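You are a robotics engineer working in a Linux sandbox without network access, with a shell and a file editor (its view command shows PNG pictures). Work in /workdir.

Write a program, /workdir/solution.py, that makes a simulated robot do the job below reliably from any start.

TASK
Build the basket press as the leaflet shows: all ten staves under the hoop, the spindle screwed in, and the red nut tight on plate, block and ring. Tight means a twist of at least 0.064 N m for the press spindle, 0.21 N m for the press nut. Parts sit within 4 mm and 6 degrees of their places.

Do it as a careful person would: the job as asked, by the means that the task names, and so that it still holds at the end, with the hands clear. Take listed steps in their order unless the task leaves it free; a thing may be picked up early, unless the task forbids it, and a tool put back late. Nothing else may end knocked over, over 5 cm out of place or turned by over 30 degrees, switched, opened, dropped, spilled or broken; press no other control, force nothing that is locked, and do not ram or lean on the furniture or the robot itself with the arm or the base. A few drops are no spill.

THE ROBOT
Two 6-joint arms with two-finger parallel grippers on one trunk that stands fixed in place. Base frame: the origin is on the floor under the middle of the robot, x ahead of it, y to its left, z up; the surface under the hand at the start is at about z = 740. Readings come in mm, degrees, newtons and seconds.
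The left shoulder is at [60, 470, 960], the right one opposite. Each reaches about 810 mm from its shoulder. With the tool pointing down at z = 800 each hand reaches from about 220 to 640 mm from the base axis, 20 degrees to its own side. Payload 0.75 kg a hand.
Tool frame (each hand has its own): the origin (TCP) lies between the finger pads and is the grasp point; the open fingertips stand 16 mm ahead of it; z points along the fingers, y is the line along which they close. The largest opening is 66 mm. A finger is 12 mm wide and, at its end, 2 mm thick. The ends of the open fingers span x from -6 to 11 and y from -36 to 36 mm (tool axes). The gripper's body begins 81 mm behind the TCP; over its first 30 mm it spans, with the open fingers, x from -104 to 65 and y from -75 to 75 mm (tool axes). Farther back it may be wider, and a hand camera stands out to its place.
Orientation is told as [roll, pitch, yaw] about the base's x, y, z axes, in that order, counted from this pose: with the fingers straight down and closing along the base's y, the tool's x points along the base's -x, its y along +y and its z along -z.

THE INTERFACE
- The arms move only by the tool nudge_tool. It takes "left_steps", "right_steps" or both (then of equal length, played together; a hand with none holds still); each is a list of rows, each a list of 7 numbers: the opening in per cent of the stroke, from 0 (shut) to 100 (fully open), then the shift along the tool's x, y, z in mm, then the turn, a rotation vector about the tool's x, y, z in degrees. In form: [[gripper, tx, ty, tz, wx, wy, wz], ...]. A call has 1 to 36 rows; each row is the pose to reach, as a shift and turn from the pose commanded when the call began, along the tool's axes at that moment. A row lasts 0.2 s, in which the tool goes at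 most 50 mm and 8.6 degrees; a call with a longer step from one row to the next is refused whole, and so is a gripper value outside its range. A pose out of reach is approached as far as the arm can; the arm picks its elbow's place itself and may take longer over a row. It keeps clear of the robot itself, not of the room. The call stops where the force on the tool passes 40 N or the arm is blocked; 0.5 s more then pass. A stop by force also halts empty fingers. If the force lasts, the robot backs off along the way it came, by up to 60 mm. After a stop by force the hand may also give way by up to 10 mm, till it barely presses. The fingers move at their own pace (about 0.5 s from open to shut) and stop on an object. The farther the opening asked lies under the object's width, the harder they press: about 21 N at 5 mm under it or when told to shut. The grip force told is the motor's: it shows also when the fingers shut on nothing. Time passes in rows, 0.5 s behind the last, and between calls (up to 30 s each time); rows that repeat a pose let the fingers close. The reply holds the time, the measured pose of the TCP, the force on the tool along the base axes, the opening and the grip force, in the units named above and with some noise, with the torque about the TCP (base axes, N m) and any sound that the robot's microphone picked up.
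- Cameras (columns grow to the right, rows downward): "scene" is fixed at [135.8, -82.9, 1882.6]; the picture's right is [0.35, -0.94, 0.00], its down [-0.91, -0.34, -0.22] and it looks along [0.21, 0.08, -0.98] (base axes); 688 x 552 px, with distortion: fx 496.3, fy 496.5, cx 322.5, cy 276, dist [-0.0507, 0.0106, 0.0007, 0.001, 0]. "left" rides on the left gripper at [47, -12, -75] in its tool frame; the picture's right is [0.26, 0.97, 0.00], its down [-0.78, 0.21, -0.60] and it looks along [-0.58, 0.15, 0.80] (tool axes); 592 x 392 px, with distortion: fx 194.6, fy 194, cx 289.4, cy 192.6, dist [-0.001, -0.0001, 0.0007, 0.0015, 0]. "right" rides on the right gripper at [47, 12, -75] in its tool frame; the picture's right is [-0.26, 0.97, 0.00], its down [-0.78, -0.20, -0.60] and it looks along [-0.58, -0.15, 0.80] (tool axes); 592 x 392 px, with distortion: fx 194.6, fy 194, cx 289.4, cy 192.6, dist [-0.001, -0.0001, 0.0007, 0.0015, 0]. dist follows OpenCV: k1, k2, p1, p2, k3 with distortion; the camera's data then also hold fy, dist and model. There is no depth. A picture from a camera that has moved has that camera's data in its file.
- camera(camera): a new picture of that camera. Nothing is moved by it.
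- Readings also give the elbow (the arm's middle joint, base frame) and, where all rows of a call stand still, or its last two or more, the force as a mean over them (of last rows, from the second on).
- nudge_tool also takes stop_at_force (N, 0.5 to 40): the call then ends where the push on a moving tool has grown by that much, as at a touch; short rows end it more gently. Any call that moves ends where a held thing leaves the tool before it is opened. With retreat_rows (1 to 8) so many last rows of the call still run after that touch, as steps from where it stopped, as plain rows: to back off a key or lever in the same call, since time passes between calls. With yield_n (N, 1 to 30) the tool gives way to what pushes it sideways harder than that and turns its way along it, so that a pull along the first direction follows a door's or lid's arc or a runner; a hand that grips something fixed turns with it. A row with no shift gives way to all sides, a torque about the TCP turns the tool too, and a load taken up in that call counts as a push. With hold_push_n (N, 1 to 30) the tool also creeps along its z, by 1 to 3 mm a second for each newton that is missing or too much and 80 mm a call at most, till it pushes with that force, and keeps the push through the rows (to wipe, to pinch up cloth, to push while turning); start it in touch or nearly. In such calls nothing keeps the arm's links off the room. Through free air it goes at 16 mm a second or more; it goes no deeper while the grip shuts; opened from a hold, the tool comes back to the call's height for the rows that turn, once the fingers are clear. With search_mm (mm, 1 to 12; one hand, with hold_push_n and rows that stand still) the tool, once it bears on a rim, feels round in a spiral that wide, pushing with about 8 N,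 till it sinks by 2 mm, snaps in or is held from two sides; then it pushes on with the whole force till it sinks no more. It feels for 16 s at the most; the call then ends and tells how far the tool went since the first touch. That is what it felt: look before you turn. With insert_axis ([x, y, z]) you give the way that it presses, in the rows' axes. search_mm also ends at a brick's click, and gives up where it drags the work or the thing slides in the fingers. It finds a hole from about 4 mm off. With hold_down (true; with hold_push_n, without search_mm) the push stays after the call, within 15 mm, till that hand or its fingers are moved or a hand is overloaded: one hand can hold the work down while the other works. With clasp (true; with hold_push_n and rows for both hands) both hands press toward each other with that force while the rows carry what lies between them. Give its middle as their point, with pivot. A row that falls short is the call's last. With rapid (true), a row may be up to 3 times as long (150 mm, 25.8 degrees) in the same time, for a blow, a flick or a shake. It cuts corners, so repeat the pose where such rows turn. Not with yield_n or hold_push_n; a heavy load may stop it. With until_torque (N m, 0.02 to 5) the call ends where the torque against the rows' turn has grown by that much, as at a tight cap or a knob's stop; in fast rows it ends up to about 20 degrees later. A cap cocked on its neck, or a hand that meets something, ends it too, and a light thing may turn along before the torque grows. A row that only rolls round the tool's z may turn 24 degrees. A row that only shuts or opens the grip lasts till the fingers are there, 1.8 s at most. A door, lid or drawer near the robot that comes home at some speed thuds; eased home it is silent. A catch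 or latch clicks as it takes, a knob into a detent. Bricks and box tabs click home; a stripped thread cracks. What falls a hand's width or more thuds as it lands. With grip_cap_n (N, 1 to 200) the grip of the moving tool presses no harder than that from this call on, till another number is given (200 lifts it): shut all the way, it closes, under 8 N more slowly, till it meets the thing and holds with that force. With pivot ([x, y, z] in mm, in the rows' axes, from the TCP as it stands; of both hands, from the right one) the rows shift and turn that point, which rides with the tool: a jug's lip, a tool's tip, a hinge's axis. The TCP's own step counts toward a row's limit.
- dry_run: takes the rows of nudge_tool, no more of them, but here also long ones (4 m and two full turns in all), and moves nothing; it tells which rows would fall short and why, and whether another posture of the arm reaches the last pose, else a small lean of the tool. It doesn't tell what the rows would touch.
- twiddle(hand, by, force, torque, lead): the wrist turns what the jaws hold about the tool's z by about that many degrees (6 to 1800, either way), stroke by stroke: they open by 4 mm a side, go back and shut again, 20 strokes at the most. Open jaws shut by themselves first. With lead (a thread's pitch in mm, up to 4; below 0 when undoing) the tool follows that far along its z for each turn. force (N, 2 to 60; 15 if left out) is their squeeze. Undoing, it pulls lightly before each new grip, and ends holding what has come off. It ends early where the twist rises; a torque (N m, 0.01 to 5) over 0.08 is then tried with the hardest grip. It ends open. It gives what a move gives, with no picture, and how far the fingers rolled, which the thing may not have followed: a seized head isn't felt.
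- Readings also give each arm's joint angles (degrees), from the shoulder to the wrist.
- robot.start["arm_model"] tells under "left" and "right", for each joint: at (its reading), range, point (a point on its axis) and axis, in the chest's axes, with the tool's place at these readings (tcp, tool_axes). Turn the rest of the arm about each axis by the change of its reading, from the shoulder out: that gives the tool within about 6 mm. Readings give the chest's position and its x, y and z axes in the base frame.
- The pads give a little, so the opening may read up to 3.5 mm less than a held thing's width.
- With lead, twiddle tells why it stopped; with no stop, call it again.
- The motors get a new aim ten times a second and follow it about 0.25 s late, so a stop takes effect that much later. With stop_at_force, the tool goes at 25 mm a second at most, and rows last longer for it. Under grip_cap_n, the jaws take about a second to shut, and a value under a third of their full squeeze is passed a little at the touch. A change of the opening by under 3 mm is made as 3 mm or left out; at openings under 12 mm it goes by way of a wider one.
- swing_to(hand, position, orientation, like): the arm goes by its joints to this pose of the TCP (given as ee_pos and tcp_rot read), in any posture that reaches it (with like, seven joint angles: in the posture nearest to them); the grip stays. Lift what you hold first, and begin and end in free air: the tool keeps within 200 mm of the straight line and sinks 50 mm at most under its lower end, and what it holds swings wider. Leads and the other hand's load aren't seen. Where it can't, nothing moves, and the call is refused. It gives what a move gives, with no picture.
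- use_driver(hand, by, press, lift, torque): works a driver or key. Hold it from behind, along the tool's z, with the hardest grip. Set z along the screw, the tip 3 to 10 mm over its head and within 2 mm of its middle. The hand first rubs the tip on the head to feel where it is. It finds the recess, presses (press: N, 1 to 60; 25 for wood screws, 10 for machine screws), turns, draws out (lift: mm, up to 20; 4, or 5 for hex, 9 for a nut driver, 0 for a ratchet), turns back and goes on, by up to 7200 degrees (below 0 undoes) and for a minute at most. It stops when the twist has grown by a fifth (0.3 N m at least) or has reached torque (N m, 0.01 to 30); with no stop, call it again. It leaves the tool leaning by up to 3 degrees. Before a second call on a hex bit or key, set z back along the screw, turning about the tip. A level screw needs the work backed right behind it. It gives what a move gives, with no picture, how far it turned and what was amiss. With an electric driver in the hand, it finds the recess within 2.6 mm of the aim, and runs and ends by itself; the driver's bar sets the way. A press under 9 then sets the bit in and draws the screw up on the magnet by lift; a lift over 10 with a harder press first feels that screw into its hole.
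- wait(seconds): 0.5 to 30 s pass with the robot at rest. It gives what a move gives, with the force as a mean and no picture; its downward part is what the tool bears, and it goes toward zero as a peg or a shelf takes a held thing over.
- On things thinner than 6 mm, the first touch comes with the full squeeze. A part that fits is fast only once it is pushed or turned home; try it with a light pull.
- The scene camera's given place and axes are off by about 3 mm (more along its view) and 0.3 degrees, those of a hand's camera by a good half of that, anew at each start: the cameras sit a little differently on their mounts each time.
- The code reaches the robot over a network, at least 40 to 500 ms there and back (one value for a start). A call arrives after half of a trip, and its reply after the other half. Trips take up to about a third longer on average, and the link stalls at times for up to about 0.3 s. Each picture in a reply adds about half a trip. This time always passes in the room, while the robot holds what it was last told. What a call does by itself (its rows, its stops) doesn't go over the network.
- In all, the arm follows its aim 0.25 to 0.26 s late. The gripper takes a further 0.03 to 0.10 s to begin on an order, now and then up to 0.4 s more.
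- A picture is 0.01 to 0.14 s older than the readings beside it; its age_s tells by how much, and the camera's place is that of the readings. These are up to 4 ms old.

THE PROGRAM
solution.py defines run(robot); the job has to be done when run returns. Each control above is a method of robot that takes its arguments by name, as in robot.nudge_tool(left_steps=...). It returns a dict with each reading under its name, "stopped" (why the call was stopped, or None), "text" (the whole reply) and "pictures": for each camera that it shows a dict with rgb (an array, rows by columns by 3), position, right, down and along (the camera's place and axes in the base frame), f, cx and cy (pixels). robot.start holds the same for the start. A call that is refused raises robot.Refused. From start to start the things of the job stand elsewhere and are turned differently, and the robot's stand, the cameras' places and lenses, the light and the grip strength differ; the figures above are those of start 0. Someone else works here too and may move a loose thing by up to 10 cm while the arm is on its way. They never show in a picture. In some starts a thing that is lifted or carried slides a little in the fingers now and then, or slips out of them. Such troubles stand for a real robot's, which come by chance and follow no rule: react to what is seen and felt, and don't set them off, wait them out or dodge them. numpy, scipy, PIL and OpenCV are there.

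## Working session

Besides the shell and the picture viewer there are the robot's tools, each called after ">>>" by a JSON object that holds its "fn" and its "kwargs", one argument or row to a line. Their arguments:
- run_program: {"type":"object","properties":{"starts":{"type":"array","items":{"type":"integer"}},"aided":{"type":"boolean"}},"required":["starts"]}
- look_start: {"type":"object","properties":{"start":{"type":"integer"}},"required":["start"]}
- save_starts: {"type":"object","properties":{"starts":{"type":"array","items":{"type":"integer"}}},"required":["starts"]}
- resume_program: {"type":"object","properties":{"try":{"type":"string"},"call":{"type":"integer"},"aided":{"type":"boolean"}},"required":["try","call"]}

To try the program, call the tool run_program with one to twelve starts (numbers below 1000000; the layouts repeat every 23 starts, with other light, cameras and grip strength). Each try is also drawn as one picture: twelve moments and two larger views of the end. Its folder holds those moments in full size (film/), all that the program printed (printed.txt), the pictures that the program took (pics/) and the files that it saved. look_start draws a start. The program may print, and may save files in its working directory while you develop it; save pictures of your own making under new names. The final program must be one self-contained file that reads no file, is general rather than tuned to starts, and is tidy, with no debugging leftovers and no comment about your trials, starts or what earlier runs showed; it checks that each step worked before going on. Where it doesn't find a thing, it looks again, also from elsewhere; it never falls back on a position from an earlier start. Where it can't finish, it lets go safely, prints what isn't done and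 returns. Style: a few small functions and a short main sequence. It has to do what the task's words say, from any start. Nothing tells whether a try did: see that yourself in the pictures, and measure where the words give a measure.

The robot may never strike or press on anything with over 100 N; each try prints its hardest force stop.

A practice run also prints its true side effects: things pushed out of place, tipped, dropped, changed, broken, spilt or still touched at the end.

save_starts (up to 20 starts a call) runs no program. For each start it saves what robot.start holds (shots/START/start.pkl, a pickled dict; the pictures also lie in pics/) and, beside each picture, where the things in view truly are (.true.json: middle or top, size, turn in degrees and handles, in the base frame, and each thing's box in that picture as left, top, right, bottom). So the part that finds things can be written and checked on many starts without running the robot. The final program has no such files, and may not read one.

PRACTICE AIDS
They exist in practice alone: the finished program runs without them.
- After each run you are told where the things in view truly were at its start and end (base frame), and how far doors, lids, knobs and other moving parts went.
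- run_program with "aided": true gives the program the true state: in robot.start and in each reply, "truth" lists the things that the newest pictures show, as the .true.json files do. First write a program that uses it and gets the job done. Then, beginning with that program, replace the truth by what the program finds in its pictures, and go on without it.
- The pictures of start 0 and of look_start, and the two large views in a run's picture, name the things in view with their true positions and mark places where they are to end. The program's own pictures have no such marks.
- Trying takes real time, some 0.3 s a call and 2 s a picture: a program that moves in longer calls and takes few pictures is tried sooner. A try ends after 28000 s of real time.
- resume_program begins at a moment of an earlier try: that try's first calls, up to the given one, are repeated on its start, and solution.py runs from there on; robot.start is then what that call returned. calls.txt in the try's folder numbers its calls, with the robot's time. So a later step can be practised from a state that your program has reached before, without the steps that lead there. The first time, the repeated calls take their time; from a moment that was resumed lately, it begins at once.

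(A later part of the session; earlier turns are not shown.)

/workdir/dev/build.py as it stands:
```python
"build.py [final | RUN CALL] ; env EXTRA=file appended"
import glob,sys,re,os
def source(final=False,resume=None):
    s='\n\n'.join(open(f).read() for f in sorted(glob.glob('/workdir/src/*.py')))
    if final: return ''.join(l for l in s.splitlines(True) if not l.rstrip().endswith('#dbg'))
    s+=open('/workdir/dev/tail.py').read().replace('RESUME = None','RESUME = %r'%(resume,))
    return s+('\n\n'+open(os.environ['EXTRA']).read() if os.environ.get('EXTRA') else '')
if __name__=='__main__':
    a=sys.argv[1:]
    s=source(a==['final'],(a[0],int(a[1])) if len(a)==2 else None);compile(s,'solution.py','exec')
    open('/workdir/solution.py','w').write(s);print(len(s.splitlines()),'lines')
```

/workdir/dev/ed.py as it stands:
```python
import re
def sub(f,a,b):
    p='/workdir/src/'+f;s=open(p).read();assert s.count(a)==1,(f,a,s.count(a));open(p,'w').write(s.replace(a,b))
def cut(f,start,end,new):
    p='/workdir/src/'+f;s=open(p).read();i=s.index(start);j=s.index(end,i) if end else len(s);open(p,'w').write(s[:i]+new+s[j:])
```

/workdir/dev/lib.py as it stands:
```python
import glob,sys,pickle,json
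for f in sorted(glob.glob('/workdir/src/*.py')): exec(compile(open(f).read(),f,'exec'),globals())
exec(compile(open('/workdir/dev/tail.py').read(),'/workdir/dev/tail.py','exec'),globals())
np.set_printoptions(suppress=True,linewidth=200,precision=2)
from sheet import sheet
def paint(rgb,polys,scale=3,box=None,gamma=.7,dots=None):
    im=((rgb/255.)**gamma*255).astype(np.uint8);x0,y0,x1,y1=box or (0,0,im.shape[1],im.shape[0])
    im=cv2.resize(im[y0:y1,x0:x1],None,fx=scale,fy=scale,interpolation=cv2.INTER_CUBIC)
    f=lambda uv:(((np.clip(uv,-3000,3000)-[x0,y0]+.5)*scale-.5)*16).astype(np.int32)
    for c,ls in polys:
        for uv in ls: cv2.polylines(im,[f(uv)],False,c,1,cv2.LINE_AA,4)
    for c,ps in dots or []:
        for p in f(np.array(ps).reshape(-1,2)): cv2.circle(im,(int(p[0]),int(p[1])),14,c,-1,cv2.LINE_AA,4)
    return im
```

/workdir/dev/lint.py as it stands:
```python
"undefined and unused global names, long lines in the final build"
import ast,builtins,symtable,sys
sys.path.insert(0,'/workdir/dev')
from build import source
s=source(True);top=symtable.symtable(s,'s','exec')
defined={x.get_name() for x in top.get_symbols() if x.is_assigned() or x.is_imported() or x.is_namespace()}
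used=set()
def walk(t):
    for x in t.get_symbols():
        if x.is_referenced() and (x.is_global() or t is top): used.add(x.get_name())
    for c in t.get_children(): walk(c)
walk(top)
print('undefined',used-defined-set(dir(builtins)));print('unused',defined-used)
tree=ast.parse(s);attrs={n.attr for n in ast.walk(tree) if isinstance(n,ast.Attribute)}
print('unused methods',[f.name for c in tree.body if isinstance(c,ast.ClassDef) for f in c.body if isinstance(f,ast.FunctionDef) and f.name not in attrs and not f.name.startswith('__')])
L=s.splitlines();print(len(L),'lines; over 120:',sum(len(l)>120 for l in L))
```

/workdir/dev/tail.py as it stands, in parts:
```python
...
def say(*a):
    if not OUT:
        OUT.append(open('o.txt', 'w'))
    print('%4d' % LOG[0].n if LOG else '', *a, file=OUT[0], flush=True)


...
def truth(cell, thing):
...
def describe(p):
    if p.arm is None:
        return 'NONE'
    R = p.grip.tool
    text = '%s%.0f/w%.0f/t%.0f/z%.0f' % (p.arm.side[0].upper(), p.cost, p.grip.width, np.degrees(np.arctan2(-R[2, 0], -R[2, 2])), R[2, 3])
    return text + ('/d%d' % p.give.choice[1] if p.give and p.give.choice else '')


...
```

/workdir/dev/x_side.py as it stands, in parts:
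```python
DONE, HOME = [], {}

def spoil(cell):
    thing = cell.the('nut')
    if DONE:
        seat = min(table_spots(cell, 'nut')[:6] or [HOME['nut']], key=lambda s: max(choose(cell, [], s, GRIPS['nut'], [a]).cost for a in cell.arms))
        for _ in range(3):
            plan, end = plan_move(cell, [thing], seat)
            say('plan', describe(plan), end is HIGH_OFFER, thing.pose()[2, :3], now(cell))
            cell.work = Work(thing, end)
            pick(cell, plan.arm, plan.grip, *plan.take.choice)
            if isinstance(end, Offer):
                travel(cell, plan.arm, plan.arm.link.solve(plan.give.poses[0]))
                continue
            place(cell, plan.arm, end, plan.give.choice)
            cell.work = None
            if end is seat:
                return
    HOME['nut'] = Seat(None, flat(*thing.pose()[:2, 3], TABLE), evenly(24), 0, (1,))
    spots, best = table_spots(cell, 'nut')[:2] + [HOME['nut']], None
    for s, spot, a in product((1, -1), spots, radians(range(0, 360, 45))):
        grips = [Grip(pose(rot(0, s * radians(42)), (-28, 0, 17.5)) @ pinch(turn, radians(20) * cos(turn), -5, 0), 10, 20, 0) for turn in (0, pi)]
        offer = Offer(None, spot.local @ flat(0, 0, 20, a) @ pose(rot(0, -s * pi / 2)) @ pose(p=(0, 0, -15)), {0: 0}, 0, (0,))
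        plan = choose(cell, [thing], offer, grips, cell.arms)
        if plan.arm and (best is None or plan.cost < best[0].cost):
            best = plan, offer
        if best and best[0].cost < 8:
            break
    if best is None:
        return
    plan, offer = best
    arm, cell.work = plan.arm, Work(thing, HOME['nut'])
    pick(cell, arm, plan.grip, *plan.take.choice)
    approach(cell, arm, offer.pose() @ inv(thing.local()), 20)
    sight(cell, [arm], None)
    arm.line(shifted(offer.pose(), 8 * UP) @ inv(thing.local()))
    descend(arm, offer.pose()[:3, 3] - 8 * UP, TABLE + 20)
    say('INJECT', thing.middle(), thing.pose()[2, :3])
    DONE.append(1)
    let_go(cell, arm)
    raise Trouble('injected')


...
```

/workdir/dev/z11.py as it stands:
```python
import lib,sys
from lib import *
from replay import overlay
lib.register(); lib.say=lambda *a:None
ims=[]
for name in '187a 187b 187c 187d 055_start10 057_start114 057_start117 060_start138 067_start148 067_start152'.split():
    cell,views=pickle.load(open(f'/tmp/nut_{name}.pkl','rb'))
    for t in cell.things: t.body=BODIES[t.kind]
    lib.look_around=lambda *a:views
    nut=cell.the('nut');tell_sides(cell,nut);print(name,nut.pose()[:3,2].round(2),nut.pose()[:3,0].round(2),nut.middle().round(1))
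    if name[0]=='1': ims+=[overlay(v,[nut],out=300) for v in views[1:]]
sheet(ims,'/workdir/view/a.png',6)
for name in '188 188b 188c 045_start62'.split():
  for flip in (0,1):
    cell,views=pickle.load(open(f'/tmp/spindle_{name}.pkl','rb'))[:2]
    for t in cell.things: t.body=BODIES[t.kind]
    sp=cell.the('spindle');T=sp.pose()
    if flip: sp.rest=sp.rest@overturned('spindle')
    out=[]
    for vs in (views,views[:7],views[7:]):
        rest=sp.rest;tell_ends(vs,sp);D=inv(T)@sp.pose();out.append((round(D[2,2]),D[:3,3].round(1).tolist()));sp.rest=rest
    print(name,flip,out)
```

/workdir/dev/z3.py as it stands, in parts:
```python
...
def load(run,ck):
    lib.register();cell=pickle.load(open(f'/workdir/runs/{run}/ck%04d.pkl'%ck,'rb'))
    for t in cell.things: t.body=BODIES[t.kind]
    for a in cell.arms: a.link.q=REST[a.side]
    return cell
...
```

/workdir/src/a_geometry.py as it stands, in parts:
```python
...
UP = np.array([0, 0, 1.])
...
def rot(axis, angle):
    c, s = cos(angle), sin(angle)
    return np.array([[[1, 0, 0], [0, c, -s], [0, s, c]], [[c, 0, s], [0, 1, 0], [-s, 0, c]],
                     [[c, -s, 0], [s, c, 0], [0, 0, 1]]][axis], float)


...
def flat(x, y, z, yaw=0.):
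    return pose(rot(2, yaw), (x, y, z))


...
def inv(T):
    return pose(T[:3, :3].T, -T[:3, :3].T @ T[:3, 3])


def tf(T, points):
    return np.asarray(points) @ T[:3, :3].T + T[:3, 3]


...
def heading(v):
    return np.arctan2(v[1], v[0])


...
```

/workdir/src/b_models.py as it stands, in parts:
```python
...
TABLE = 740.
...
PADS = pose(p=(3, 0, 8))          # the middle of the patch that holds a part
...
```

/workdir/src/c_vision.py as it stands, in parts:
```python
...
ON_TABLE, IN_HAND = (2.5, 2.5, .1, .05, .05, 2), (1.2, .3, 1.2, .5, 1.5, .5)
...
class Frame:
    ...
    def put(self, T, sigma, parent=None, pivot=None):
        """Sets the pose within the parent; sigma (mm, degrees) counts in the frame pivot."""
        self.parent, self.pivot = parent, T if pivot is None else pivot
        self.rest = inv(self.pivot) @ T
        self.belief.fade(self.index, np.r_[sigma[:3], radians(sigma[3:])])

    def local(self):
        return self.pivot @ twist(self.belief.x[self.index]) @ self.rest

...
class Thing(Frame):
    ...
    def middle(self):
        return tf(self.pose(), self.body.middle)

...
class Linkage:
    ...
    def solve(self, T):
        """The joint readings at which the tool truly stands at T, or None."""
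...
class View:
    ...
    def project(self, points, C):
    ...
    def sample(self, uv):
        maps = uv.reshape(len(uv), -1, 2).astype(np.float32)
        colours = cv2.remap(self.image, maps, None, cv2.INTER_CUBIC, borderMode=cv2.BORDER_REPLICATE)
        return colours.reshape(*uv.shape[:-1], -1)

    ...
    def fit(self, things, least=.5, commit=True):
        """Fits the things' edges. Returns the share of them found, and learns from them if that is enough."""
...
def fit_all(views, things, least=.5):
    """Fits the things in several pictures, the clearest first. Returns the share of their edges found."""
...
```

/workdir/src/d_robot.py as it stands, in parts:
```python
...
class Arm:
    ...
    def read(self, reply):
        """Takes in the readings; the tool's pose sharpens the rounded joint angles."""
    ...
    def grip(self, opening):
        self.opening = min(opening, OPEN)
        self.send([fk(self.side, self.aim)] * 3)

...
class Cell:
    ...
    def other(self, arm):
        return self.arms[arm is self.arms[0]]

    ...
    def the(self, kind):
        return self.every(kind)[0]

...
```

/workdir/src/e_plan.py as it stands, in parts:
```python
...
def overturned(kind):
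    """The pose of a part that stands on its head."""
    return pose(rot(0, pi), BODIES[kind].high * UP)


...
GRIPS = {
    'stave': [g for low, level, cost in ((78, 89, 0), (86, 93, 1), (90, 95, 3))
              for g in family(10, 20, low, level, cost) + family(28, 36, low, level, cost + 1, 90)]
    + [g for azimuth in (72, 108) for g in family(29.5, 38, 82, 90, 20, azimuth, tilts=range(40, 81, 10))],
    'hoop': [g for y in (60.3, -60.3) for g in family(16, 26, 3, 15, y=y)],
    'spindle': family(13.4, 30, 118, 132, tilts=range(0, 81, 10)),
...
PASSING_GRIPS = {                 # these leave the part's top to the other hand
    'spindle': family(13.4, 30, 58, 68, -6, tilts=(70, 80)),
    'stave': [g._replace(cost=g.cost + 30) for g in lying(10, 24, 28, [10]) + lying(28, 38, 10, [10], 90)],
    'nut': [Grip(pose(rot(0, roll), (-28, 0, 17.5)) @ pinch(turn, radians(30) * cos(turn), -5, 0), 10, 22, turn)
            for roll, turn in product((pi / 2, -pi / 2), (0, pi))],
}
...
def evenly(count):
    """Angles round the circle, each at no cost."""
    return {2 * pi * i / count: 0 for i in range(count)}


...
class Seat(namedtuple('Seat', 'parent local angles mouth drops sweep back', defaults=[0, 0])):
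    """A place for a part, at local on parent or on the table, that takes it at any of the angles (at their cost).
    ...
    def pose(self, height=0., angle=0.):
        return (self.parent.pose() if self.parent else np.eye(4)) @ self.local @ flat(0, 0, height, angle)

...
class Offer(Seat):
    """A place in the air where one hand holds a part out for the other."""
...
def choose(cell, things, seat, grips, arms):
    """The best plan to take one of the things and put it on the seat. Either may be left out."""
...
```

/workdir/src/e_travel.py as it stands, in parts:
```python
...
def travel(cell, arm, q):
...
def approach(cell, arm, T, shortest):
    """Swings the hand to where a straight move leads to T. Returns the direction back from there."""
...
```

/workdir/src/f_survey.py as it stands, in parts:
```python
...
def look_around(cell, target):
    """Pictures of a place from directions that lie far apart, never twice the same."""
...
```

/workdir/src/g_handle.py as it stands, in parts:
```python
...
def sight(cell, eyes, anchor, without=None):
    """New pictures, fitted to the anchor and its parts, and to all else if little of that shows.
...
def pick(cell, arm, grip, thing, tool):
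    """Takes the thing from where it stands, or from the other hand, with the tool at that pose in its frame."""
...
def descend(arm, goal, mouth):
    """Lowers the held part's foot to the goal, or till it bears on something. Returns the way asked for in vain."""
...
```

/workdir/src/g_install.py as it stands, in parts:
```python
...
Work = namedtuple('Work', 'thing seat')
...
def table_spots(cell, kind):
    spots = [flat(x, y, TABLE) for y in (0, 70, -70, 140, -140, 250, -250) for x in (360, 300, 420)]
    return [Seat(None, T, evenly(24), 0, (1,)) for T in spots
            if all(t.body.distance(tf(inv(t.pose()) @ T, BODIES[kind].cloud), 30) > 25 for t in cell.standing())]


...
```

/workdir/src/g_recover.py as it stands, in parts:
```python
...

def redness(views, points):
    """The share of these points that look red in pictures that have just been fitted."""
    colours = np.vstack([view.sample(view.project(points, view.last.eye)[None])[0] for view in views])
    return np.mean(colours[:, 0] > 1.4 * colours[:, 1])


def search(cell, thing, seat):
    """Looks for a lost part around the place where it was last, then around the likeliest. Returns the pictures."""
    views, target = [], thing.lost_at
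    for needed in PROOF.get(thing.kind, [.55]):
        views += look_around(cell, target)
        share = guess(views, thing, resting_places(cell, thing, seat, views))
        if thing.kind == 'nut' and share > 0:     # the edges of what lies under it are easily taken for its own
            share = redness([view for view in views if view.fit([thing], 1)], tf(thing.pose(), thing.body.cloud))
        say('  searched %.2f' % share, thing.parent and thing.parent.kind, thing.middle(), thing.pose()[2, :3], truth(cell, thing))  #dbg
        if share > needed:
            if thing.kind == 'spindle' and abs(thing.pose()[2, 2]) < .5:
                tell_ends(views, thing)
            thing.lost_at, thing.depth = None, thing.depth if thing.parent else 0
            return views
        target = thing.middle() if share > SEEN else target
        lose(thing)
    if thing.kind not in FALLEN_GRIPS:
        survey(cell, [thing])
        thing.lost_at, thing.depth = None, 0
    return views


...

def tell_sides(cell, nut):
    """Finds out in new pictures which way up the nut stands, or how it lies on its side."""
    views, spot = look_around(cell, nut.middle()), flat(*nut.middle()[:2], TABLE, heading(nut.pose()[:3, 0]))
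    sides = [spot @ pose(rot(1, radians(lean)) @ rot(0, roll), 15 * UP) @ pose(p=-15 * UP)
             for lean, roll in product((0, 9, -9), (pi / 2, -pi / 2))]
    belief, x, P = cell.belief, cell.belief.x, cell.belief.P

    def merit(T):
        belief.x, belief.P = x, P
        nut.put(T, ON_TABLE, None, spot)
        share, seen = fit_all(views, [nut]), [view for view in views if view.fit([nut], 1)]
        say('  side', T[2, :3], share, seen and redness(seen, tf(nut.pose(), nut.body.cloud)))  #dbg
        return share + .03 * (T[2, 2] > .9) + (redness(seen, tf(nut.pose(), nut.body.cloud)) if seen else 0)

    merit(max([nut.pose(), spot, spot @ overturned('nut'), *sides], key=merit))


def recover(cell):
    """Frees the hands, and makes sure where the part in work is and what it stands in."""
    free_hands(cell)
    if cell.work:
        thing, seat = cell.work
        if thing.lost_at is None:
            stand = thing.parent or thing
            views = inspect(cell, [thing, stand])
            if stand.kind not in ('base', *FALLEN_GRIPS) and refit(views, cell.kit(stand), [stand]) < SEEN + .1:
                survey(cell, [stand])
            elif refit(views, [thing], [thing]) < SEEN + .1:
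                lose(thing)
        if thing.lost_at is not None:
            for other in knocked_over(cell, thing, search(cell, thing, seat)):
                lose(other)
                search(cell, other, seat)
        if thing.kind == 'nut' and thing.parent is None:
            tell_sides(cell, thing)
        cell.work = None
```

```bash
cd /workdir; export OMP_NUM_THREADS=1 OPENBLAS_NUM_THREADS=1; cat > /tmp/e3.py <<'E'
import sys; sys.path.insert(0,'dev')
from ed import *
s=open('src/g_recover.py').read()
a,b=s.index('def tell_sides'),s.index('def recover')
s=s[:a]+'''def tell_sides(cell, nut):
    """Finds out in new pictures whether the nut stands or lies on its side, and then which face is its top."""
    views, spot = look_around(cell, nut.middle()), flat(*nut.middle()[:2], TABLE, heading(nut.pose()[:3, 0]))
    sides = [spot @ pose(rot(1, radians(lean)) @ rot(0, roll), 15 * UP) @ pose(p=-15 * UP)
             for lean, roll in product((0, 9, -9), (pi / 2, -pi / 2))]
    belief, x, P = cell.belief, cell.belief.x, cell.belief.P

    def merit(T):
        belief.x, belief.P = x, P
        nut.put(T, ON_TABLE, None, spot)
        return fit_all(views, [nut]) + redness(views, nut, nut.body.cloud)

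    merit(max([nut.pose(), spot, *sides], key=merit))
    wings = nut.body.cloud[abs(nut.body.cloud[:, 0]) > 18]
    if redness(views, nut, tf(overturned('nut'), wings)) > redness(views, nut, wings) + .03:
        nut.rest = nut.rest @ overturned('nut')
    say('  sides', nut.middle(), nut.pose()[:3, 2], nut.pose()[2, 0], truth(cell, nut))  #dbg


'''+s[b:]
a,b=s.index('def redness'),s.index('def search')
s=s[:a]+'''def redness(views, nut, points):
    """The share of these points of the nut that look red in the pictures that show it."""
    colours = np.array([view.sample(view.project(tf(nut.pose(), points), view.last.eye)[None])[0]
                        for view in views if view.fit([nut], commit=False)])
    return np.mean(colours[..., 0] > 1.4 * colours[..., 1]) if len(colours) else 0


'''+s[b:]
open('src/g_recover.py','w').write(s)
sub('g_recover.py',"redness([view for view in views if view.fit([thing], 1)], tf(thing.pose(), thing.body.cloud))","redness(views, thing, thing.body.cloud)")
E
python3 /tmp/e3.py; python3 dev/lint.py; grep -n "redness" src/*; sed -i 's/^lib.register(); lib.say=lambda \*a:None/lib.register(); lib.say=lambda *a:None; lib.truth=lambda *a:None/; /^for name in .188 188b/,$d' dev/z11.py; python3 dev/z11.py; EXTRA=dev/x_side.py python3 dev/build.py
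```

```text
undefined set()
unused {'run'}
unused methods []
2479 lines; over 120: 0
src/g_recover.py:75:def redness(views, nut, points):
src/g_recover.py:89:            share = redness(views, thing, thing.body.cloud)
src/g_recover.py:120:        return fit_all(views, [nut]) + redness(views, nut, nut.body.cloud)
src/g_recover.py:124:    if redness(views, nut, tf(overturned('nut'), wings)) > redness(views, nut, wings) + .03:
187a [ 0.76 -0.65 -0.  ] [0.65 0.75 0.16] [417.8  28.6 755. ]
187b [ 0.59 -0.81 -0.  ] [0.81 0.59 0.  ] [362.  -65.3 755. ]
187c [0.32 0.95 0.  ] [-0.93  0.32 -0.16] [ 307.3 -142.9  755. ]
187d [0.5  0.86 0.  ] [-0.85  0.5  -0.16] [ 310.2 -143.4  755. ]
055_start10 [-0. -0. -1.] [-0.33  0.94 -0.  ] [319.8 155.4 753. ]
057_start114 [-0. -0.  1.] [0.89 0.46 0.  ] [386.4 112.7 753.1]
057_start117 [-0. -0.  1.] [0.16 0.99 0.  ] [329.4 138.6 753. ]
060_start138 [-0.  0.  1.] [ 0.66  0.75 -0.  ] [332.5  92.  753. ]
067_start148 [0. 0. 1.] [-0.07  1.   -0.  ] [235.9 202.8 753. ]
067_start152 [-0.  0.  1.] [ 0.25  0.97 -0.  ] [338.6 235.7 753. ]
2691 lines
```

>>> {"fn": "run_program", "kwargs": {
  "starts": [1,3,7,12],
  "aided": true
}}

```text
start 1: the program ran to its end; ended at 172 s after 42 calls; force stops 0; side effects: none; picture: runs/070_start1/film.png
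truly, at the start (base frame, mm): oak stave middle [462.0, 387.0, 800.0], turned -60.0 degrees; oak stave middle [483.0, 350.0, 800.0], turned -60.0 degrees; oak stave middle [503.0, 314.0, 800.0], turned -60.0 degrees; oak stave middle [524.0, 277.0, 800.0], turned -60.0 degrees; oak stave middle [545.0, 241.0, 800.0], turned -60.0 degrees; oak stave middle [532.0, 426.0, 800.0], turned -60.0 degrees; oak stave middle [552.0, 390.0, 800.0], turned -60.0 degrees; oak stave middle [573.0, 353.0, 800.0], turned -60.0 degrees; oak stave middle [594.0, 316.0, 800.0], turned -60.0 degrees; oak stave middle [614.0, 280.0, 800.0], turned -60.0 degrees; basket hoop middle [346.0, 71.0, 749.0], turned 171.0 degrees; press plate middle [565.0, -136.0, 784.0], turned 108.0 degrees; pressure block middle [615.0, -381.0, 751.0], turned -93.0 degrees; thrust ring middle [394.0, -144.0, 745.0], turned -20.0 degrees; press spindle middle [474.0, -316.0, 819.0], turned -107.0 degrees; press nut middle [361.0, 287.0, 753.0], turned 163.0 degrees
truly, at the end (base frame, mm): oak stave middle [462.0, 387.0, 800.0], turned -60.0 degrees; oak stave middle [483.0, 350.0, 800.0], turned -60.0 degrees; oak stave middle [503.0, 314.0, 800.0], turned -60.0 degrees; oak stave middle [524.0, 277.0, 800.0], turned -60.0 degrees; oak stave middle [545.0, 241.0, 800.0], turned -60.0 degrees; oak stave middle [532.0, 426.0, 800.0], turned -60.0 degrees; oak stave middle [552.0, 390.0, 800.0], turned -60.0 degrees; oak stave middle [573.0, 353.0, 800.0], turned -60.0 degrees; oak stave middle [594.0, 316.0, 800.0], turned -60.0 degrees; oak stave middle [614.0, 280.0, 800.0], turned -60.0 degrees; basket hoop middle [346.0, 71.0, 749.0], turned 171.0 degrees; press plate middle [565.0, -136.0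, 784.0], turned 108.0 degrees; pressure block middle [615.0, -381.0, 751.0], turned -93.0 degrees; thrust ring middle [394.0, -144.0, 745.0], turned -20.0 degrees; press spindle middle [474.0, -316.0, 819.0], turned -107.0 degrees; press nut middle [361.0, 287.0, 753.0], turned 163.0 degrees
The press is built.

start 3: the program ran to its end; ended at 199 s after 47 calls; force stops 0; side effects: none; picture: runs/070_start3/film.png
truly, at the start (base frame, mm): oak stave middle [528.0, 350.0, 800.0], turned -98.0 degrees; oak stave middle [523.0, 308.0, 800.0], turned -98.0 degrees; oak stave middle [517.0, 267.0, 800.0], turned -98.0 degrees; oak stave middle [511.0, 225.0, 800.0], turned -98.0 degrees; oak stave middle [505.0, 183.0, 800.0], turned -98.0 degrees; oak stave middle [608.0, 339.0, 800.0], turned -98.0 degrees; oak stave middle [602.0, 297.0, 800.0], turned -98.0 degrees; oak stave middle [596.0, 256.0, 800.0], turned -98.0 degrees; oak stave middle [590.0, 214.0, 800.0], turned -98.0 degrees; oak stave middle [585.0, 173.0, 800.0], turned -98.0 degrees; basket hoop middle [366.0, -120.0, 749.0], turned 165.0 degrees; press plate middle [562.0, -127.0, 784.0], turned 68.0 degrees; pressure block middle [711.0, -264.0, 751.0], turned 131.0 degrees; thrust ring middle [491.0, -375.0, 745.0], turned -175.0 degrees; press spindle middle [558.0, -245.0, 819.0], turned -119.0 degrees; press nut middle [410.0, 58.0, 753.0], turned 139.0 degrees
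truly, at the end (base frame, mm): oak stave middle [528.0, 350.0, 800.0], turned -98.0 degrees; oak stave middle [523.0, 308.0, 800.0], turned -98.0 degrees; oak stave middle [517.0, 267.0, 800.0], turned -98.0 degrees; oak stave middle [511.0, 225.0, 800.0], turned -98.0 degrees; oak stave middle [505.0, 183.0, 800.0], turned -98.0 degrees; oak stave middle [608.0, 339.0, 800.0], turned -98.0 degrees; oak stave middle [602.0, 297.0, 800.0], turned -98.0 degrees; oak stave middle [596.0, 256.0, 800.0], turned -98.0 degrees; oak stave middle [590.0, 214.0, 800.0], turned -98.0 degrees; oak stave middle [585.0, 173.0, 800.0], turned -98.0 degrees; basket hoop middle [366.0, -120.0, 749.0], turned 165.0 degrees; press plate middle [562.0, -127.0, 784.0], turned 68.0 degrees; pressure block middle [711.0, -264.0, 751.0], turned 131.0 degrees; thrust ring middle [491.0, -375.0, 745.0], turned -175.0 degrees; press spindle middle [558.0, -245.0, 819.0], turned -119.0 degrees; press nut middle [410.0, 58.0, 753.0], turned 139.0 degrees
The press is built.

start 7: the program ran to its end; ended at 200 s after 47 calls; force stops 0; side effects: none; picture: runs/070_start7/film.png
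truly, at the start (base frame, mm): oak stave middle [493.0, 403.0, 800.0], turned -88.0 degrees; oak stave middle [494.0, 361.0, 800.0], turned -88.0 degrees; oak stave middle [496.0, 319.0, 800.0], turned -88.0 degrees; oak stave middle [497.0, 277.0, 800.0], turned -88.0 degrees; oak stave middle [499.0, 235.0, 800.0], turned -88.0 degrees; oak stave middle [573.0, 405.0, 800.0], turned -88.0 degrees; oak stave middle [574.0, 363.0, 800.0], turned -88.0 degrees; oak stave middle [576.0, 322.0, 800.0], turned -88.0 degrees; oak stave middle [577.0, 280.0, 800.0], turned -88.0 degrees; oak stave middle [579.0, 238.0, 800.0], turned -88.0 degrees; basket hoop middle [348.0, -131.0, 749.0], turned -174.0 degrees; press plate middle [587.0, -79.0, 784.0], turned 80.0 degrees; pressure block middle [498.0, -213.0, 751.0], turned -59.0 degrees; thrust ring middle [314.0, -265.0, 745.0], turned -2.0 degrees; press spindle middle [640.0, -307.0, 819.0], turned -57.0 degrees; press nut middle [347.0, 124.0, 753.0], turned -109.0 degrees
truly, at the end (base frame, mm): oak stave middle [493.0, 403.0, 800.0], turned -88.0 degrees; oak stave middle [494.0, 361.0, 800.0], turned -88.0 degrees; oak stave middle [496.0, 319.0, 800.0], turned -88.0 degrees; oak stave middle [497.0, 277.0, 800.0], turned -88.0 degrees; oak stave middle [499.0, 235.0, 800.0], turned -88.0 degrees; oak stave middle [573.0, 405.0, 800.0], turned -88.0 degrees; oak stave middle [574.0, 363.0, 800.0], turned -88.0 degrees; oak stave middle [576.0, 322.0, 800.0], turned -88.0 degrees; oak stave middle [577.0, 280.0, 800.0], turned -88.0 degrees; oak stave middle [579.0, 238.0, 800.0], turned -88.0 degrees; basket hoop middle [348.0, -131.0, 749.0], turned -174.0 degrees; press plate middle [587.0, -79.0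, 784.0], turned 80.0 degrees; pressure block middle [498.0, -213.0, 751.0], turned -59.0 degrees; thrust ring middle [314.0, -265.0, 745.0], turned -2.0 degrees; press spindle middle [640.0, -307.0, 819.0], turned -57.0 degrees; press nut middle [347.0, 124.0, 753.0], turned -109.0 degrees
The press is built.

start 12: the program ran to its end; ended at 183 s after 45 calls; force stops 0; side effects: none; picture: runs/070_start12/film.png
truly, at the start (base frame, mm): oak stave middle [484.0, 328.0, 800.0], turned -89.0 degrees; oak stave middle [485.0, 286.0, 800.0], turned -89.0 degrees; oak stave middle [486.0, 244.0, 800.0], turned -89.0 degrees; oak stave middle [487.0, 202.0, 800.0], turned -89.0 degrees; oak stave middle [488.0, 160.0, 800.0], turned -89.0 degrees; oak stave middle [564.0, 330.0, 800.0], turned -89.0 degrees; oak stave middle [565.0, 288.0, 800.0], turned -89.0 degrees; oak stave middle [566.0, 246.0, 800.0], turned -89.0 degrees; oak stave middle [567.0, 204.0, 800.0], turned -89.0 degrees; oak stave middle [568.0, 162.0, 800.0], turned -89.0 degrees; basket hoop middle [320.0, -114.0, 749.0], turned -176.0 degrees; press plate middle [552.0, -146.0, 784.0], turned 179.0 degrees; pressure block middle [688.0, -343.0, 751.0], turned -124.0 degrees; thrust ring middle [541.0, -275.0, 745.0], turned 160.0 degrees; press spindle middle [447.0, -354.0, 819.0], turned -94.0 degrees; press nut middle [368.0, 256.0, 753.0], turned 110.0 degrees
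truly, at the end (base frame, mm): oak stave middle [484.0, 328.0, 800.0], turned -89.0 degrees; oak stave middle [485.0, 286.0, 800.0], turned -89.0 degrees; oak stave middle [486.0, 244.0, 800.0], turned -89.0 degrees; oak stave middle [487.0, 202.0, 800.0], turned -89.0 degrees; oak stave middle [488.0, 160.0, 800.0], turned -89.0 degrees; oak stave middle [564.0, 330.0, 800.0], turned -89.0 degrees; oak stave middle [565.0, 288.0, 800.0], turned -89.0 degrees; oak stave middle [566.0, 246.0, 800.0], turned -89.0 degrees; oak stave middle [567.0, 204.0, 800.0], turned -89.0 degrees; oak stave middle [568.0, 162.0, 800.0], turned -89.0 degrees; basket hoop middle [320.0, -114.0, 749.0], turned -176.0 degrees; press plate middle [552.0, -146.0, 784.0], turned 179.0 degrees; pressure block middle [688.0, -343.0, 751.0], turned -124.0 degrees; thrust ring middle [541.0, -275.0, 745.0], turned 160.0 degrees; press spindle middle [447.0, -354.0, 819.0], turned -94.0 degrees; press nut middle [368.0, 256.0, 753.0], turned 110.0 degrees
The press is built.
```

```bash
cd /workdir; export OMP_NUM_THREADS=1 OPENBLAS_NUM_THREADS=1; ls runs/070_start7/ck*; python3 - <<'E'
s=open('dev/x_side.py').read()
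a,b=s.index("    HOME['nut'] = Seat"),s.index("    say('INJECT'")
s=s[:a]+'''    HOME['nut'] = Seat(None, flat(*thing.pose()[:2, 3], TABLE), evenly(24), 0, (1,))
    plan = first_half(cell, thing)
    cell.work = Work(thing, HOME['nut'])
    pick(cell, plan.arm, plan.grip, *plan.take.choice)
    travel(cell, plan.arm, plan.arm.link.solve(plan.give.poses[0]))
    plan, offer = second_half(cell, thing, cell.other(plan.arm))
    arm = plan.arm
    pick(cell, arm, plan.grip, *plan.take.choice)
    approach(cell, arm, offer.pose(0, plan.give.choice[0]) @ inv(thing.local()), 20)
    sight(cell, [arm], None)
    descend(arm, offer.pose()[:3, 3] - 22 * UP, TABLE + 20)
'''+s[b:]
s=s.replace('def spoil','''def first_half(cell, thing):
    grips = [g for g in GRIPS['nut'] if g.cost < 1.5]
    offers = [Offer(None, flat(380, 0, 900, a) @ pose(rot(0, pi / 2)), {0: 0, pi: 0}, 0, (0,)) for a in (0, pi, .5, pi - .5, -.5, pi + .5)]
    return min((choose(cell, [thing], offer, grips, cell.arms) for offer in offers), key=lambda p: p.cost)


def second_half(cell, thing, arm):
    spots = table_spots(cell, 'nut')[:2] + [HOME['nut']]
    offers = [Offer(None, spot.local @ flat(0, 0, 30, a) @ pose(rot(0, pi / 2)) @ pose(p=(0, 0, -15)), {0: 0, pi: 0}, 0, (0,)) for spot in spots for a in radians(range(0, 360, 90))]
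    return min(((choose(cell, [thing], offer, PASSING_GRIPS['nut'], [arm]), offer) for offer in offers), key=lambda p: p[0].cost)


def spoil''')
open('dev/x_side.py','w').write(s)
E
cat > dev/z13.py <<'E'
from z3 import *
import lib
exec(open('/workdir/dev/x_side.py').read(),lib.__dict__)
for st in (1,3,7,12):
    f=sorted(glob.glob(f'/workdir/runs/070_start{st}/ck*.pkl'))[-1]
    cell=load(f'070_start{st}',int(f[-8:-4]));t=cell.the('nut');lib.HOME['nut']=Seat(None, flat(*t.pose()[:2, 3], TABLE), evenly(24), 0, (1,))
    p=lib.first_half(cell,t);print(st,describe(p))
    if p.arm:
        arm=p.arm;arm.link.q=arm.link.solve(p.give.poses[0]);arm.held=t;t.grip=p.grip;arm.opening=0;arm.width=p.grip.width
        t.put(inv(p.grip.tool),IN_HAND,arm.link,PADS)
        print('  ',describe(lib.second_half(cell,t,cell.other(arm))[0]))
E
python3 dev/z13.py; EXTRA=dev/x_side.py python3 dev/build.py
```

```text
runs/070_start7/ck0000.pkl
runs/070_start7/ck0047.pkl
1 L4/w30/t30/z24/d0
   R9/w10/t33/z18/d0
3 L6/w30/t20/z23/d0
   NONE
7 L4/w30/t10/z22/d0
   NONE
12 L4/w30/t10/z22/d0
   NONE
2695 lines
```

>>> {"fn": "run_program", "kwargs": {
  "starts": [1,24,47],
  "aided": true
}}

```text
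start 1: the program ran to its end; ended at 791 s after 271 calls; force stops 0; side effects: none; picture: runs/071_start1/film.png
truly, at the start (base frame, mm): oak stave middle [462.0, 387.0, 800.0], turned -60.0 degrees; oak stave middle [483.0, 350.0, 800.0], turned -60.0 degrees; oak stave middle [503.0, 314.0, 800.0], turned -60.0 degrees; oak stave middle [524.0, 277.0, 800.0], turned -60.0 degrees; oak stave middle [545.0, 241.0, 800.0], turned -60.0 degrees; oak stave middle [532.0, 426.0, 800.0], turned -60.0 degrees; oak stave middle [552.0, 390.0, 800.0], turned -60.0 degrees; oak stave middle [573.0, 353.0, 800.0], turned -60.0 degrees; oak stave middle [594.0, 316.0, 800.0], turned -60.0 degrees; oak stave middle [614.0, 280.0, 800.0], turned -60.0 degrees; basket hoop middle [346.0, 71.0, 749.0], turned 171.0 degrees; press plate middle [565.0, -136.0, 784.0], turned 108.0 degrees; pressure block middle [615.0, -381.0, 751.0], turned -93.0 degrees; thrust ring middle [394.0, -144.0, 745.0], turned -20.0 degrees; press spindle middle [474.0, -316.0, 819.0], turned -107.0 degrees; press nut middle [361.0, 287.0, 753.0], turned 163.0 degrees
truly, at the end (base frame, mm): oak stave middle [462.0, 387.0, 800.0], turned -60.0 degrees; oak stave middle [483.0, 350.0, 800.0], turned -60.0 degrees; oak stave middle [503.0, 314.0, 800.0], turned -60.0 degrees; oak stave middle [524.0, 277.0, 800.0], turned -60.0 degrees; oak stave middle [545.0, 241.0, 800.0], turned -60.0 degrees; oak stave middle [532.0, 426.0, 800.0], turned -60.0 degrees; oak stave middle [552.0, 390.0, 800.0], turned -60.0 degrees; oak stave middle [573.0, 353.0, 800.0], turned -60.0 degrees; oak stave middle [594.0, 316.0, 800.0], turned -60.0 degrees; oak stave middle [614.0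, 280.0, 800.0], turned -60.0 degrees; basket hoop middle [346.0, 71.0, 749.0], turned 171.0 degrees; press plate middle [565.0, -136.0, 784.0], turned 108.0 degrees; pressure block middle [615.0, -381.0, 751.0], turned -93.0 degrees; thrust ring middle [394.0, -144.0, 745.0], turned -20.0 degrees; press spindle middle [474.0, -316.0, 819.0], turned -107.0 degrees; press nut middle [294.0, -145.0, 753.0], turned 3.0 degrees
Trouble with nut: the nut is not where it was.
Trouble with nut: injected.
The press is built.

start 24: the program ran to its end; ended at 781 s after 262 calls; force stops 0; side effects: none; picture: runs/071_start24/film.png
truly, at the start (base frame, mm): oak stave middle [462.0, 387.0, 800.0], turned -60.0 degrees; oak stave middle [483.0, 350.0, 800.0], turned -60.0 degrees; oak stave middle [503.0, 314.0, 800.0], turned -60.0 degrees; oak stave middle [524.0, 277.0, 800.0], turned -60.0 degrees; oak stave middle [545.0, 241.0, 800.0], turned -60.0 degrees; oak stave middle [532.0, 426.0, 800.0], turned -60.0 degrees; oak stave middle [552.0, 390.0, 800.0], turned -60.0 degrees; oak stave middle [573.0, 353.0, 800.0], turned -60.0 degrees; oak stave middle [594.0, 316.0, 800.0], turned -60.0 degrees; oak stave middle [614.0, 280.0, 800.0], turned -60.0 degrees; basket hoop middle [346.0, 71.0, 749.0], turned 171.0 degrees; press plate middle [565.0, -136.0, 784.0], turned 108.0 degrees; pressure block middle [615.0, -381.0, 751.0], turned -93.0 degrees; thrust ring middle [394.0, -144.0, 745.0], turned -20.0 degrees; press spindle middle [474.0, -316.0, 819.0], turned -107.0 degrees; press nut middle [361.0, 287.0, 753.0], turned 163.0 degrees
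truly, at the end (base frame, mm): oak stave middle [462.0, 387.0, 800.0], turned -60.0 degrees; oak stave middle [483.0, 350.0, 800.0], turned -60.0 degrees; oak stave middle [503.0, 314.0, 800.0], turned -60.0 degrees; oak stave middle [524.0, 277.0, 800.0], turned -60.0 degrees; oak stave middle [545.0, 241.0, 800.0], turned -60.0 degrees; oak stave middle [532.0, 426.0, 800.0], turned -60.0 degrees; oak stave middle [552.0, 390.0, 800.0], turned -60.0 degrees; oak stave middle [573.0, 353.0, 800.0], turned -60.0 degrees; oak stave middle [594.0, 316.0, 800.0], turned -60.0 degrees; oak stave middle [614.0, 280.0, 800.0], turned -60.0 degrees; basket hoop middle [346.0, 71.0, 749.0], turned 171.0 degrees; press plate middle [565.0, -136.0, 784.0], turned 108.0 degrees; pressure block middle [615.0, -381.0, 751.0], turned -93.0 degrees; thrust ring middle [394.0, -144.0, 745.0], turned -20.0 degrees; press spindle middle [474.0, -316.0, 819.0], turned -107.0 degrees; press nut middle [358.0, 246.0, 753.0], turned -154.0 degrees
Trouble with nut: injected.
Trouble with nut: the nut slipped from the fingers.
The press is built.

start 47: the program ran to its end; ended at 762 s after 260 calls; force stops 0; side effects: none; picture: runs/071_start47/film.png
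truly, at the start (base frame, mm): oak stave middle [462.0, 387.0, 800.0], turned -60.0 degrees; oak stave middle [483.0, 350.0, 800.0], turned -60.0 degrees; oak stave middle [503.0, 314.0, 800.0], turned -60.0 degrees; oak stave middle [524.0, 277.0, 800.0], turned -60.0 degrees; oak stave middle [545.0, 241.0, 800.0], turned -60.0 degrees; oak stave middle [532.0, 426.0, 800.0], turned -60.0 degrees; oak stave middle [552.0, 390.0, 800.0], turned -60.0 degrees; oak stave middle [573.0, 353.0, 800.0], turned -60.0 degrees; oak stave middle [594.0, 316.0, 800.0], turned -60.0 degrees; oak stave middle [614.0, 280.0, 800.0], turned -60.0 degrees; basket hoop middle [346.0, 71.0, 749.0], turned 171.0 degrees; press plate middle [565.0, -136.0, 784.0], turned 108.0 degrees; pressure block middle [615.0, -381.0, 751.0], turned -93.0 degrees; thrust ring middle [394.0, -144.0, 745.0], turned -20.0 degrees; press spindle middle [474.0, -316.0, 819.0], turned -107.0 degrees; press nut middle [361.0, 287.0, 753.0], turned 163.0 degrees
truly, at the end (base frame, mm): oak stave middle [462.0, 387.0, 800.0], turned -60.0 degrees; oak stave middle [483.0, 350.0, 800.0], turned -60.0 degrees; oak stave middle [503.0, 314.0, 800.0], turned -60.0 degrees; oak stave middle [524.0, 277.0, 800.0], turned -60.0 degrees; oak stave middle [545.0, 241.0, 800.0], turned -60.0 degrees; oak stave middle [532.0, 426.0, 800.0], turned -60.0 degrees; oak stave middle [552.0, 390.0, 800.0], turned -60.0 degrees; oak stave middle [573.0, 353.0, 800.0], turned -60.0 degrees; oak stave middle [594.0, 316.0, 800.0], turned -60.0 degrees; oak stave middle [614.0, 280.0, 800.0], turned -60.0 degrees; basket hoop middle [346.0, 71.0, 749.0], turned 171.0 degrees; press plate middle [565.0, -136.0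, 784.0], turned 108.0 degrees; pressure block middle [615.0, -381.0, 751.0], turned -93.0 degrees; thrust ring middle [394.0, -144.0, 745.0], turned -20.0 degrees; press spindle middle [474.0, -316.0, 819.0], turned -107.0 degrees; press nut middle [358.0, 250.0, 753.0], turned 165.0 degrees
Trouble with nut: injected.
The press is built.
```

```bash
cd /workdir; for s in 1 24 47; do echo == $s; grep -v "^    \|  down\|calibrated\|doubt\|  find" $(ls -d runs/*_start$s | tail -1)/printed.txt | cut -c1-220 | tail -40; done
```

```text
== 1
Trouble with nut: the nut is not where it was.
Trouble with nut: injected.
The press is built.
== 24
Trouble with nut: injected.
Trouble with nut: the nut slipped from the fingers.
The press is built.
== 47
Trouble with nut: injected.
The press is built.
```

```bash
cd /workdir; ls runs/071_start1 | head -20; for s in 1 24 47; do echo == $s; grep -v "^    \|  down\|calibrated\|doubt" runs/071_start$s/log.txt | cut -c1-220 | tail -45; done
```

```text
calls.txt
ck0000.pkl
ck0042.pkl
ck0045.pkl
ck0142.pkl
ck0267.pkl
film
film.png
log.pkl
o.txt
pics
printed.txt
solution.py
start.pkl
== 1
== 24
== 47grep: runs/071_start1/log.txt: No such file or directory
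grep: runs/071_start24/log.txt: No such file or directory
grep: runs/071_start47/log.txt: No such file or directory
```

```bash
cd /workdir; for s in 1 24 47; do echo == $s; grep -v "^    \|  down\|calibrated\|doubt" runs/071_start$s/o.txt | cut -c1-200 | tail -42; done
```

```text
== 1
 212   leave right [ 0.  0. 36.]
 214     fit nut 1 0.00* 0.00 0.00 None
 214   in hand [-0.6  0.  -1.   0.  -0.2  0. ] TRUE [356. -65. 799.] yaw 172 tilt 91 (mine [1.5 0.6 0.1])
 216 plan L3/w30/t40/z24/d1 False [ 0. -0.  1.] t=688 cpu=153
 217   approach left [15.9 27.8 38.4]
 219     fit base 18 0.72* l219:0.74/187
 219     fit nut 1 0.61* 0.74* l219:0.81/53
 221     fit base 18 0.66* 0.67 l221:0.69/143
 221     fit nut 1 0.74* l221:0.80/60
 229   gripped 29.4 miss [-0.   0.4 -0.1] [ 0.9  0.1 -0.3]
 230   leave right [-37.7 -51.7  11.3]
 235     fit nut 1 0.74* l235:0.81/48
 235   in hand [-0.5  0.1  0.6  0.2  0.5 -0.3] TRUE [376.   0. 897.] yaw -27 tilt 7 (mine [ 0.2 -1.4 -1.4])
 235   approach left [ 0.  0. 12.]
 237     fit base 18 0.61* 0.56 l237:0.60/72
 237     fit nut 1 0.75* l237:0.83/47
 242     fit base 18 0.69* 0.71 l241:0.74/70 r242:0.71/279
 242     fit nut 1 0.74* l241:0.81/48
 242     fit nut 1 0.43* r242:0.50/30
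 242   align [-2.8 -3.2 -2.7 -0.4  0.7  0.1] TRUE [ 293. -138.  756.] yaw 2 tilt 2 (mine [ 3.9  0.6 -0.7])
 245     fit base 18 0.68* 0.68 l244:0.72/69 r245:0.68/280
 245     fit nut 1 0.80* l244:0.88/49
 245     fit nut 1 0.62* r245:0.72/32
 245   align [-2.7 -1.6  0.4 -0.7  1.9  0.5] TRUE [ 295. -140.  759.] yaw 2 tilt 3 (mine [ 3.5  2.3 -0.6])
 251     fit base 18 0.68* 0.69 l250:0.76/68 r251:0.69/286
 251     fit nut 1 0.72* 0.78 l250:0.86/49
 251     fit nut 1 0.57* r251:0.66/32
 251   align [-3.  -2.4 -5.3 -0.6  1.2  0.5] TRUE [ 295. -140.  754.] yaw 2 tilt 1 (mine [ 2.7  2.7 -1.3])
 256     fit base 18 0.68* 0.69 l255:0.68/69 r256:0.70/284
 256     fit nut 1 0.75* l255:0.82/55
 256     fit nut 1 0.62* r256:0.72/32
 256   align [ 0.1 -1.8  4.  -0.7  1.9  1.1] TRUE [ 296. -143.  763.] yaw 2 tilt 2 (mine [ 2.4  2.5 -1. ])
 263     fit base 18 0.70* 0.68 l262:0.65/69 r263:0.70/287
 263     fit nut 1 0.73* l262:0.80/55
 263     fit nut 1 0.65* r263:0.75/32
 263   height 0.8 owed 0.5 TRUE [ 295. -144.  755.] yaw 2 tilt 1 (mine [ 2.4  3.5 -1.2])
 264   leave left [ 0.  0. 50.]
 267     fit base 18 0.71* 0.71 l266:0.74/101 r267:0.71/278
 267     guess nut 0.70* 0.75*
 267   placed [ 2.8 -3.4 -1.   0.  -0.   2.3] TRUE [ 294. -145.  753.] yaw 3 tilt 0 (mine [ 2.6  2.2 -1. ])
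 267 STEP [] t=772 cpu=174
 271 END t=791 cpu=174
== 24
 175     fit base 19 0.72* l175:0.73/546
 177     fit base 19 0.76* l177:0.77/384
 180     fit base 19 0.55* 0.53 0.55 r180:0.55/377
 182     fit base 19 0.73* r182:0.74/443
 184     fit base 19 0.69* 0.69 r184:0.70/350
 185     guess nut
 185   searched -1.00 None [5000.    0.  753.] [0. 0. 1.] TRUE [341. -98. 753.] yaw 96 tilt 0 (mine [4659.   98.    0.])
 204   find nut [(0.7, [342.0, -102.0]), (0.59, [342.0, -102.0]), (0.22, [670.0, 62.0]), (0.13, [670.0, 62.0]), (0.42, [684.0, 108.0]), (0.34, [684.0, 108.0]), (0.39, [696.0, -34.0]), (0.33, [696.0, -
 208     fit base 19 0.66* 0.67 l208:0.68/536
 211     fit base 19 0.74* l211:0.75/413
 213     fit base 19 0.74* l213:0.75/594
 216     fit base 19 0.67* 0.70 r216:0.71/393
 218     fit base 19 0.70* 0.71 r218:0.72/534
 220     fit base 19 0.64* 0.66 r220:0.67/286
 221   sides [343.5 -97.9 753. ] [-0.  0.  1.] 0.0002705790613173482 TRUE [341. -98. 753.] yaw 96 tilt 0 (mine [ 2.5  0.1 -0. ])
 221 plan L9/w30/t30/z24/d1 False [ 0. -0.  1.] t=680 cpu=154
 222   approach left [ 0.  0. 50.]
 225     fit base 18 0.70* 0.66 l225:0.68/164
 225     fit nut 1 0.77* l225:0.82/78
 227     fit base 18 0.74* l227:0.77/118
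 227     fit nut 1 0.72* 0.82* l227:0.87/79
 232   gripped 29.4 miss [-1.2 -0.1 -1.3] [-0.  -0.3 -0. ]
 235   leave left [ 0.  0. 36.]
 237     fit nut 1 0.70* 0.72 l237:0.78/63
 237   in hand [-1.9  0.  -1.  -0.  -1.   0.1] TRUE [340. -95. 792.] yaw 92 tilt 2 (mine [ 4.8 -0.4 -1.6])
 237   approach left [ 0.  0. 12.]
 239     fit base 18 0.62* 0.46 l239:0.50/54
 239     fit nut 1 0.72* 0.68 l239:0.73/64
 245     fit base 18 0.57* 0.57 l244:0.87/15 r245:0.56/268
 245     fit nut 1 0.63* 0.63 l244:0.68/66
 245     fit nut 1 0.47* r245:0.67/12
 245   align [-0.5  0.6 -1.1 -0.3 -1.   0. ] TRUE [356. 248. 758.] yaw -154 tilt 1 (mine [ 3.8  1.1 -1.1])
 253     fit base 18 0.56* 0.57 l252:0.92/12 r253:0.57/269
 253     fit nut 1 0.68* 0.61 l252:0.65/66
 253     fit nut 1 0.62* r253:0.91/11
 253   height 0.5 owed 4.3 TRUE [359. 246. 754.] yaw -154 tilt 1 (mine [ 3.   0.7 -0.5])
 255   leave left [ 0.  0. 50.]
 258     fit base 18 0.58* 0.59 l257:0.71/154 r258:0.54/319
 258     guess nut 0.79* 0.71
 258   placed [-4.1  0.6 -0.   0.  -0.  -3.8] TRUE [358. 246. 753.] yaw -154 tilt 0 (mine [ 3.5  0.1 -0. ])
 258 STEP [] t=761 cpu=167
 262 END t=781 cpu=168
== 47
 206     fit nut 1 0.68* 0.73 r205:0.78/72
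 206     fit nut 1 0.47* l206:0.67/12
 206   align [-1.9 -2.7 -2.9 -0.5  0.3  0.2] TRUE [353. -69. 756.] yaw 46 tilt 1 (mine [ 3.9 -1.5 -0.9])
 211     fit base 18 0.74* r210:0.61/111 l211:0.82/216
 211     fit nut 1 0.79* r210:0.84/75
 211     fit nut 1 0.50* l211:0.69/13
 211   align [-2.  -0.4 -1.  -1.   0.5  0.7] TRUE [355. -68. 758.] yaw 46 tilt 1 (mine [ 3.6 -0.8 -1. ])
 217     fit base 18 0.73* r216:0.65/113 l217:0.80/205
 217     fit nut 1 0.83* r216:0.89/73
 217     fit nut 1 0.41* l217:0.58/12
 217   height 0.3 owed 0.0 TRUE [356. -67. 754.] yaw 46 tilt 1 (mine [ 3.4 -0.8 -0.7])
 218   leave right [-12.7  12.3  46.8]
 221     fit base 18 0.75* r220:0.68/134 l221:0.82/196
 221     guess nut 0.70* 0.78*
 221   placed [-2.   1.1 -1.  -0.  -0.   1.1] TRUE [356. -67. 753.] yaw 46 tilt 0 (mine [ 3.3 -0.8 -1. ])
 221 plan L3/w30/t30/z24/d1 False [ 0. -0.  1.] t=657 cpu=177
 225   approach left [-18.   17.3  43.3]
 228     fit base 18 0.69* 0.69 l228:0.71/188
 228     fit nut 1 0.67* 0.70 l228:0.75/64
 230     fit base 18 0.67* 0.66 l230:0.69/150
 230     fit nut 1 0.63* 0.86* l230:0.92/72
 235   gripped 29.3 miss [-0.4 -0.4 -0.9] [-1.1 -0.8 -1.5]
 236   leave left [ 0.  0. 36.]
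 238     fit nut 1 0.85* l238:0.91/67
 238   in hand [ 0.3 -0.1 -0.3 -0.1 -1.3  0.1] TRUE [354. -64. 790.] yaw 46 tilt 1 (mine [ 3.8 -1.3 -0.9])
 238   approach left [ 0.  0. 12.]
 240     fit base 18 0.68* 0.69 l240:0.76/54
 240     fit nut 1 0.82* l240:0.88/68
 246     fit base 18 0.38* 0.45 0.48* l245:0.83/23 r246:0.46/340
 246     fit nut 1 0.84* l245:0.90/68
 246     fit nut 1 0.38* r246:0.62/8
 246   align [-0.1  0.7  1.6  0.2  0.  -0.3] TRUE [358. 249. 761.] yaw 165 tilt 0 (mine [ 1.3  1.1 -1.4])
 252     fit base 18 0.37* 0.45* 0.46 None r252:0.46/341
 252     fit nut 1 0.89* l251:0.96/69
 252     fit nut 1 0.23* r252:0.38/8
 252   height 0.4 owed 0.0 TRUE [359. 250. 755.] yaw 165 tilt 1 (mine [ 1.  -0.1 -1.6])
 253   leave left [ -9.4 -18.9  45.3]
 256     fit base 18 0.49* 0.49 0.49 l255:0.61/107 r256:0.46/377
 256     guess nut 0.70* 0.66
 256   placed [-2.3  3.4 -0.   0.  -0.  -0.8] TRUE [358. 250. 753.] yaw 165 tilt 0 (mine [-1.9 -1.3 -0. ])
 256 STEP [] t=737 cpu=197
 260 END t=762 cpu=197
```

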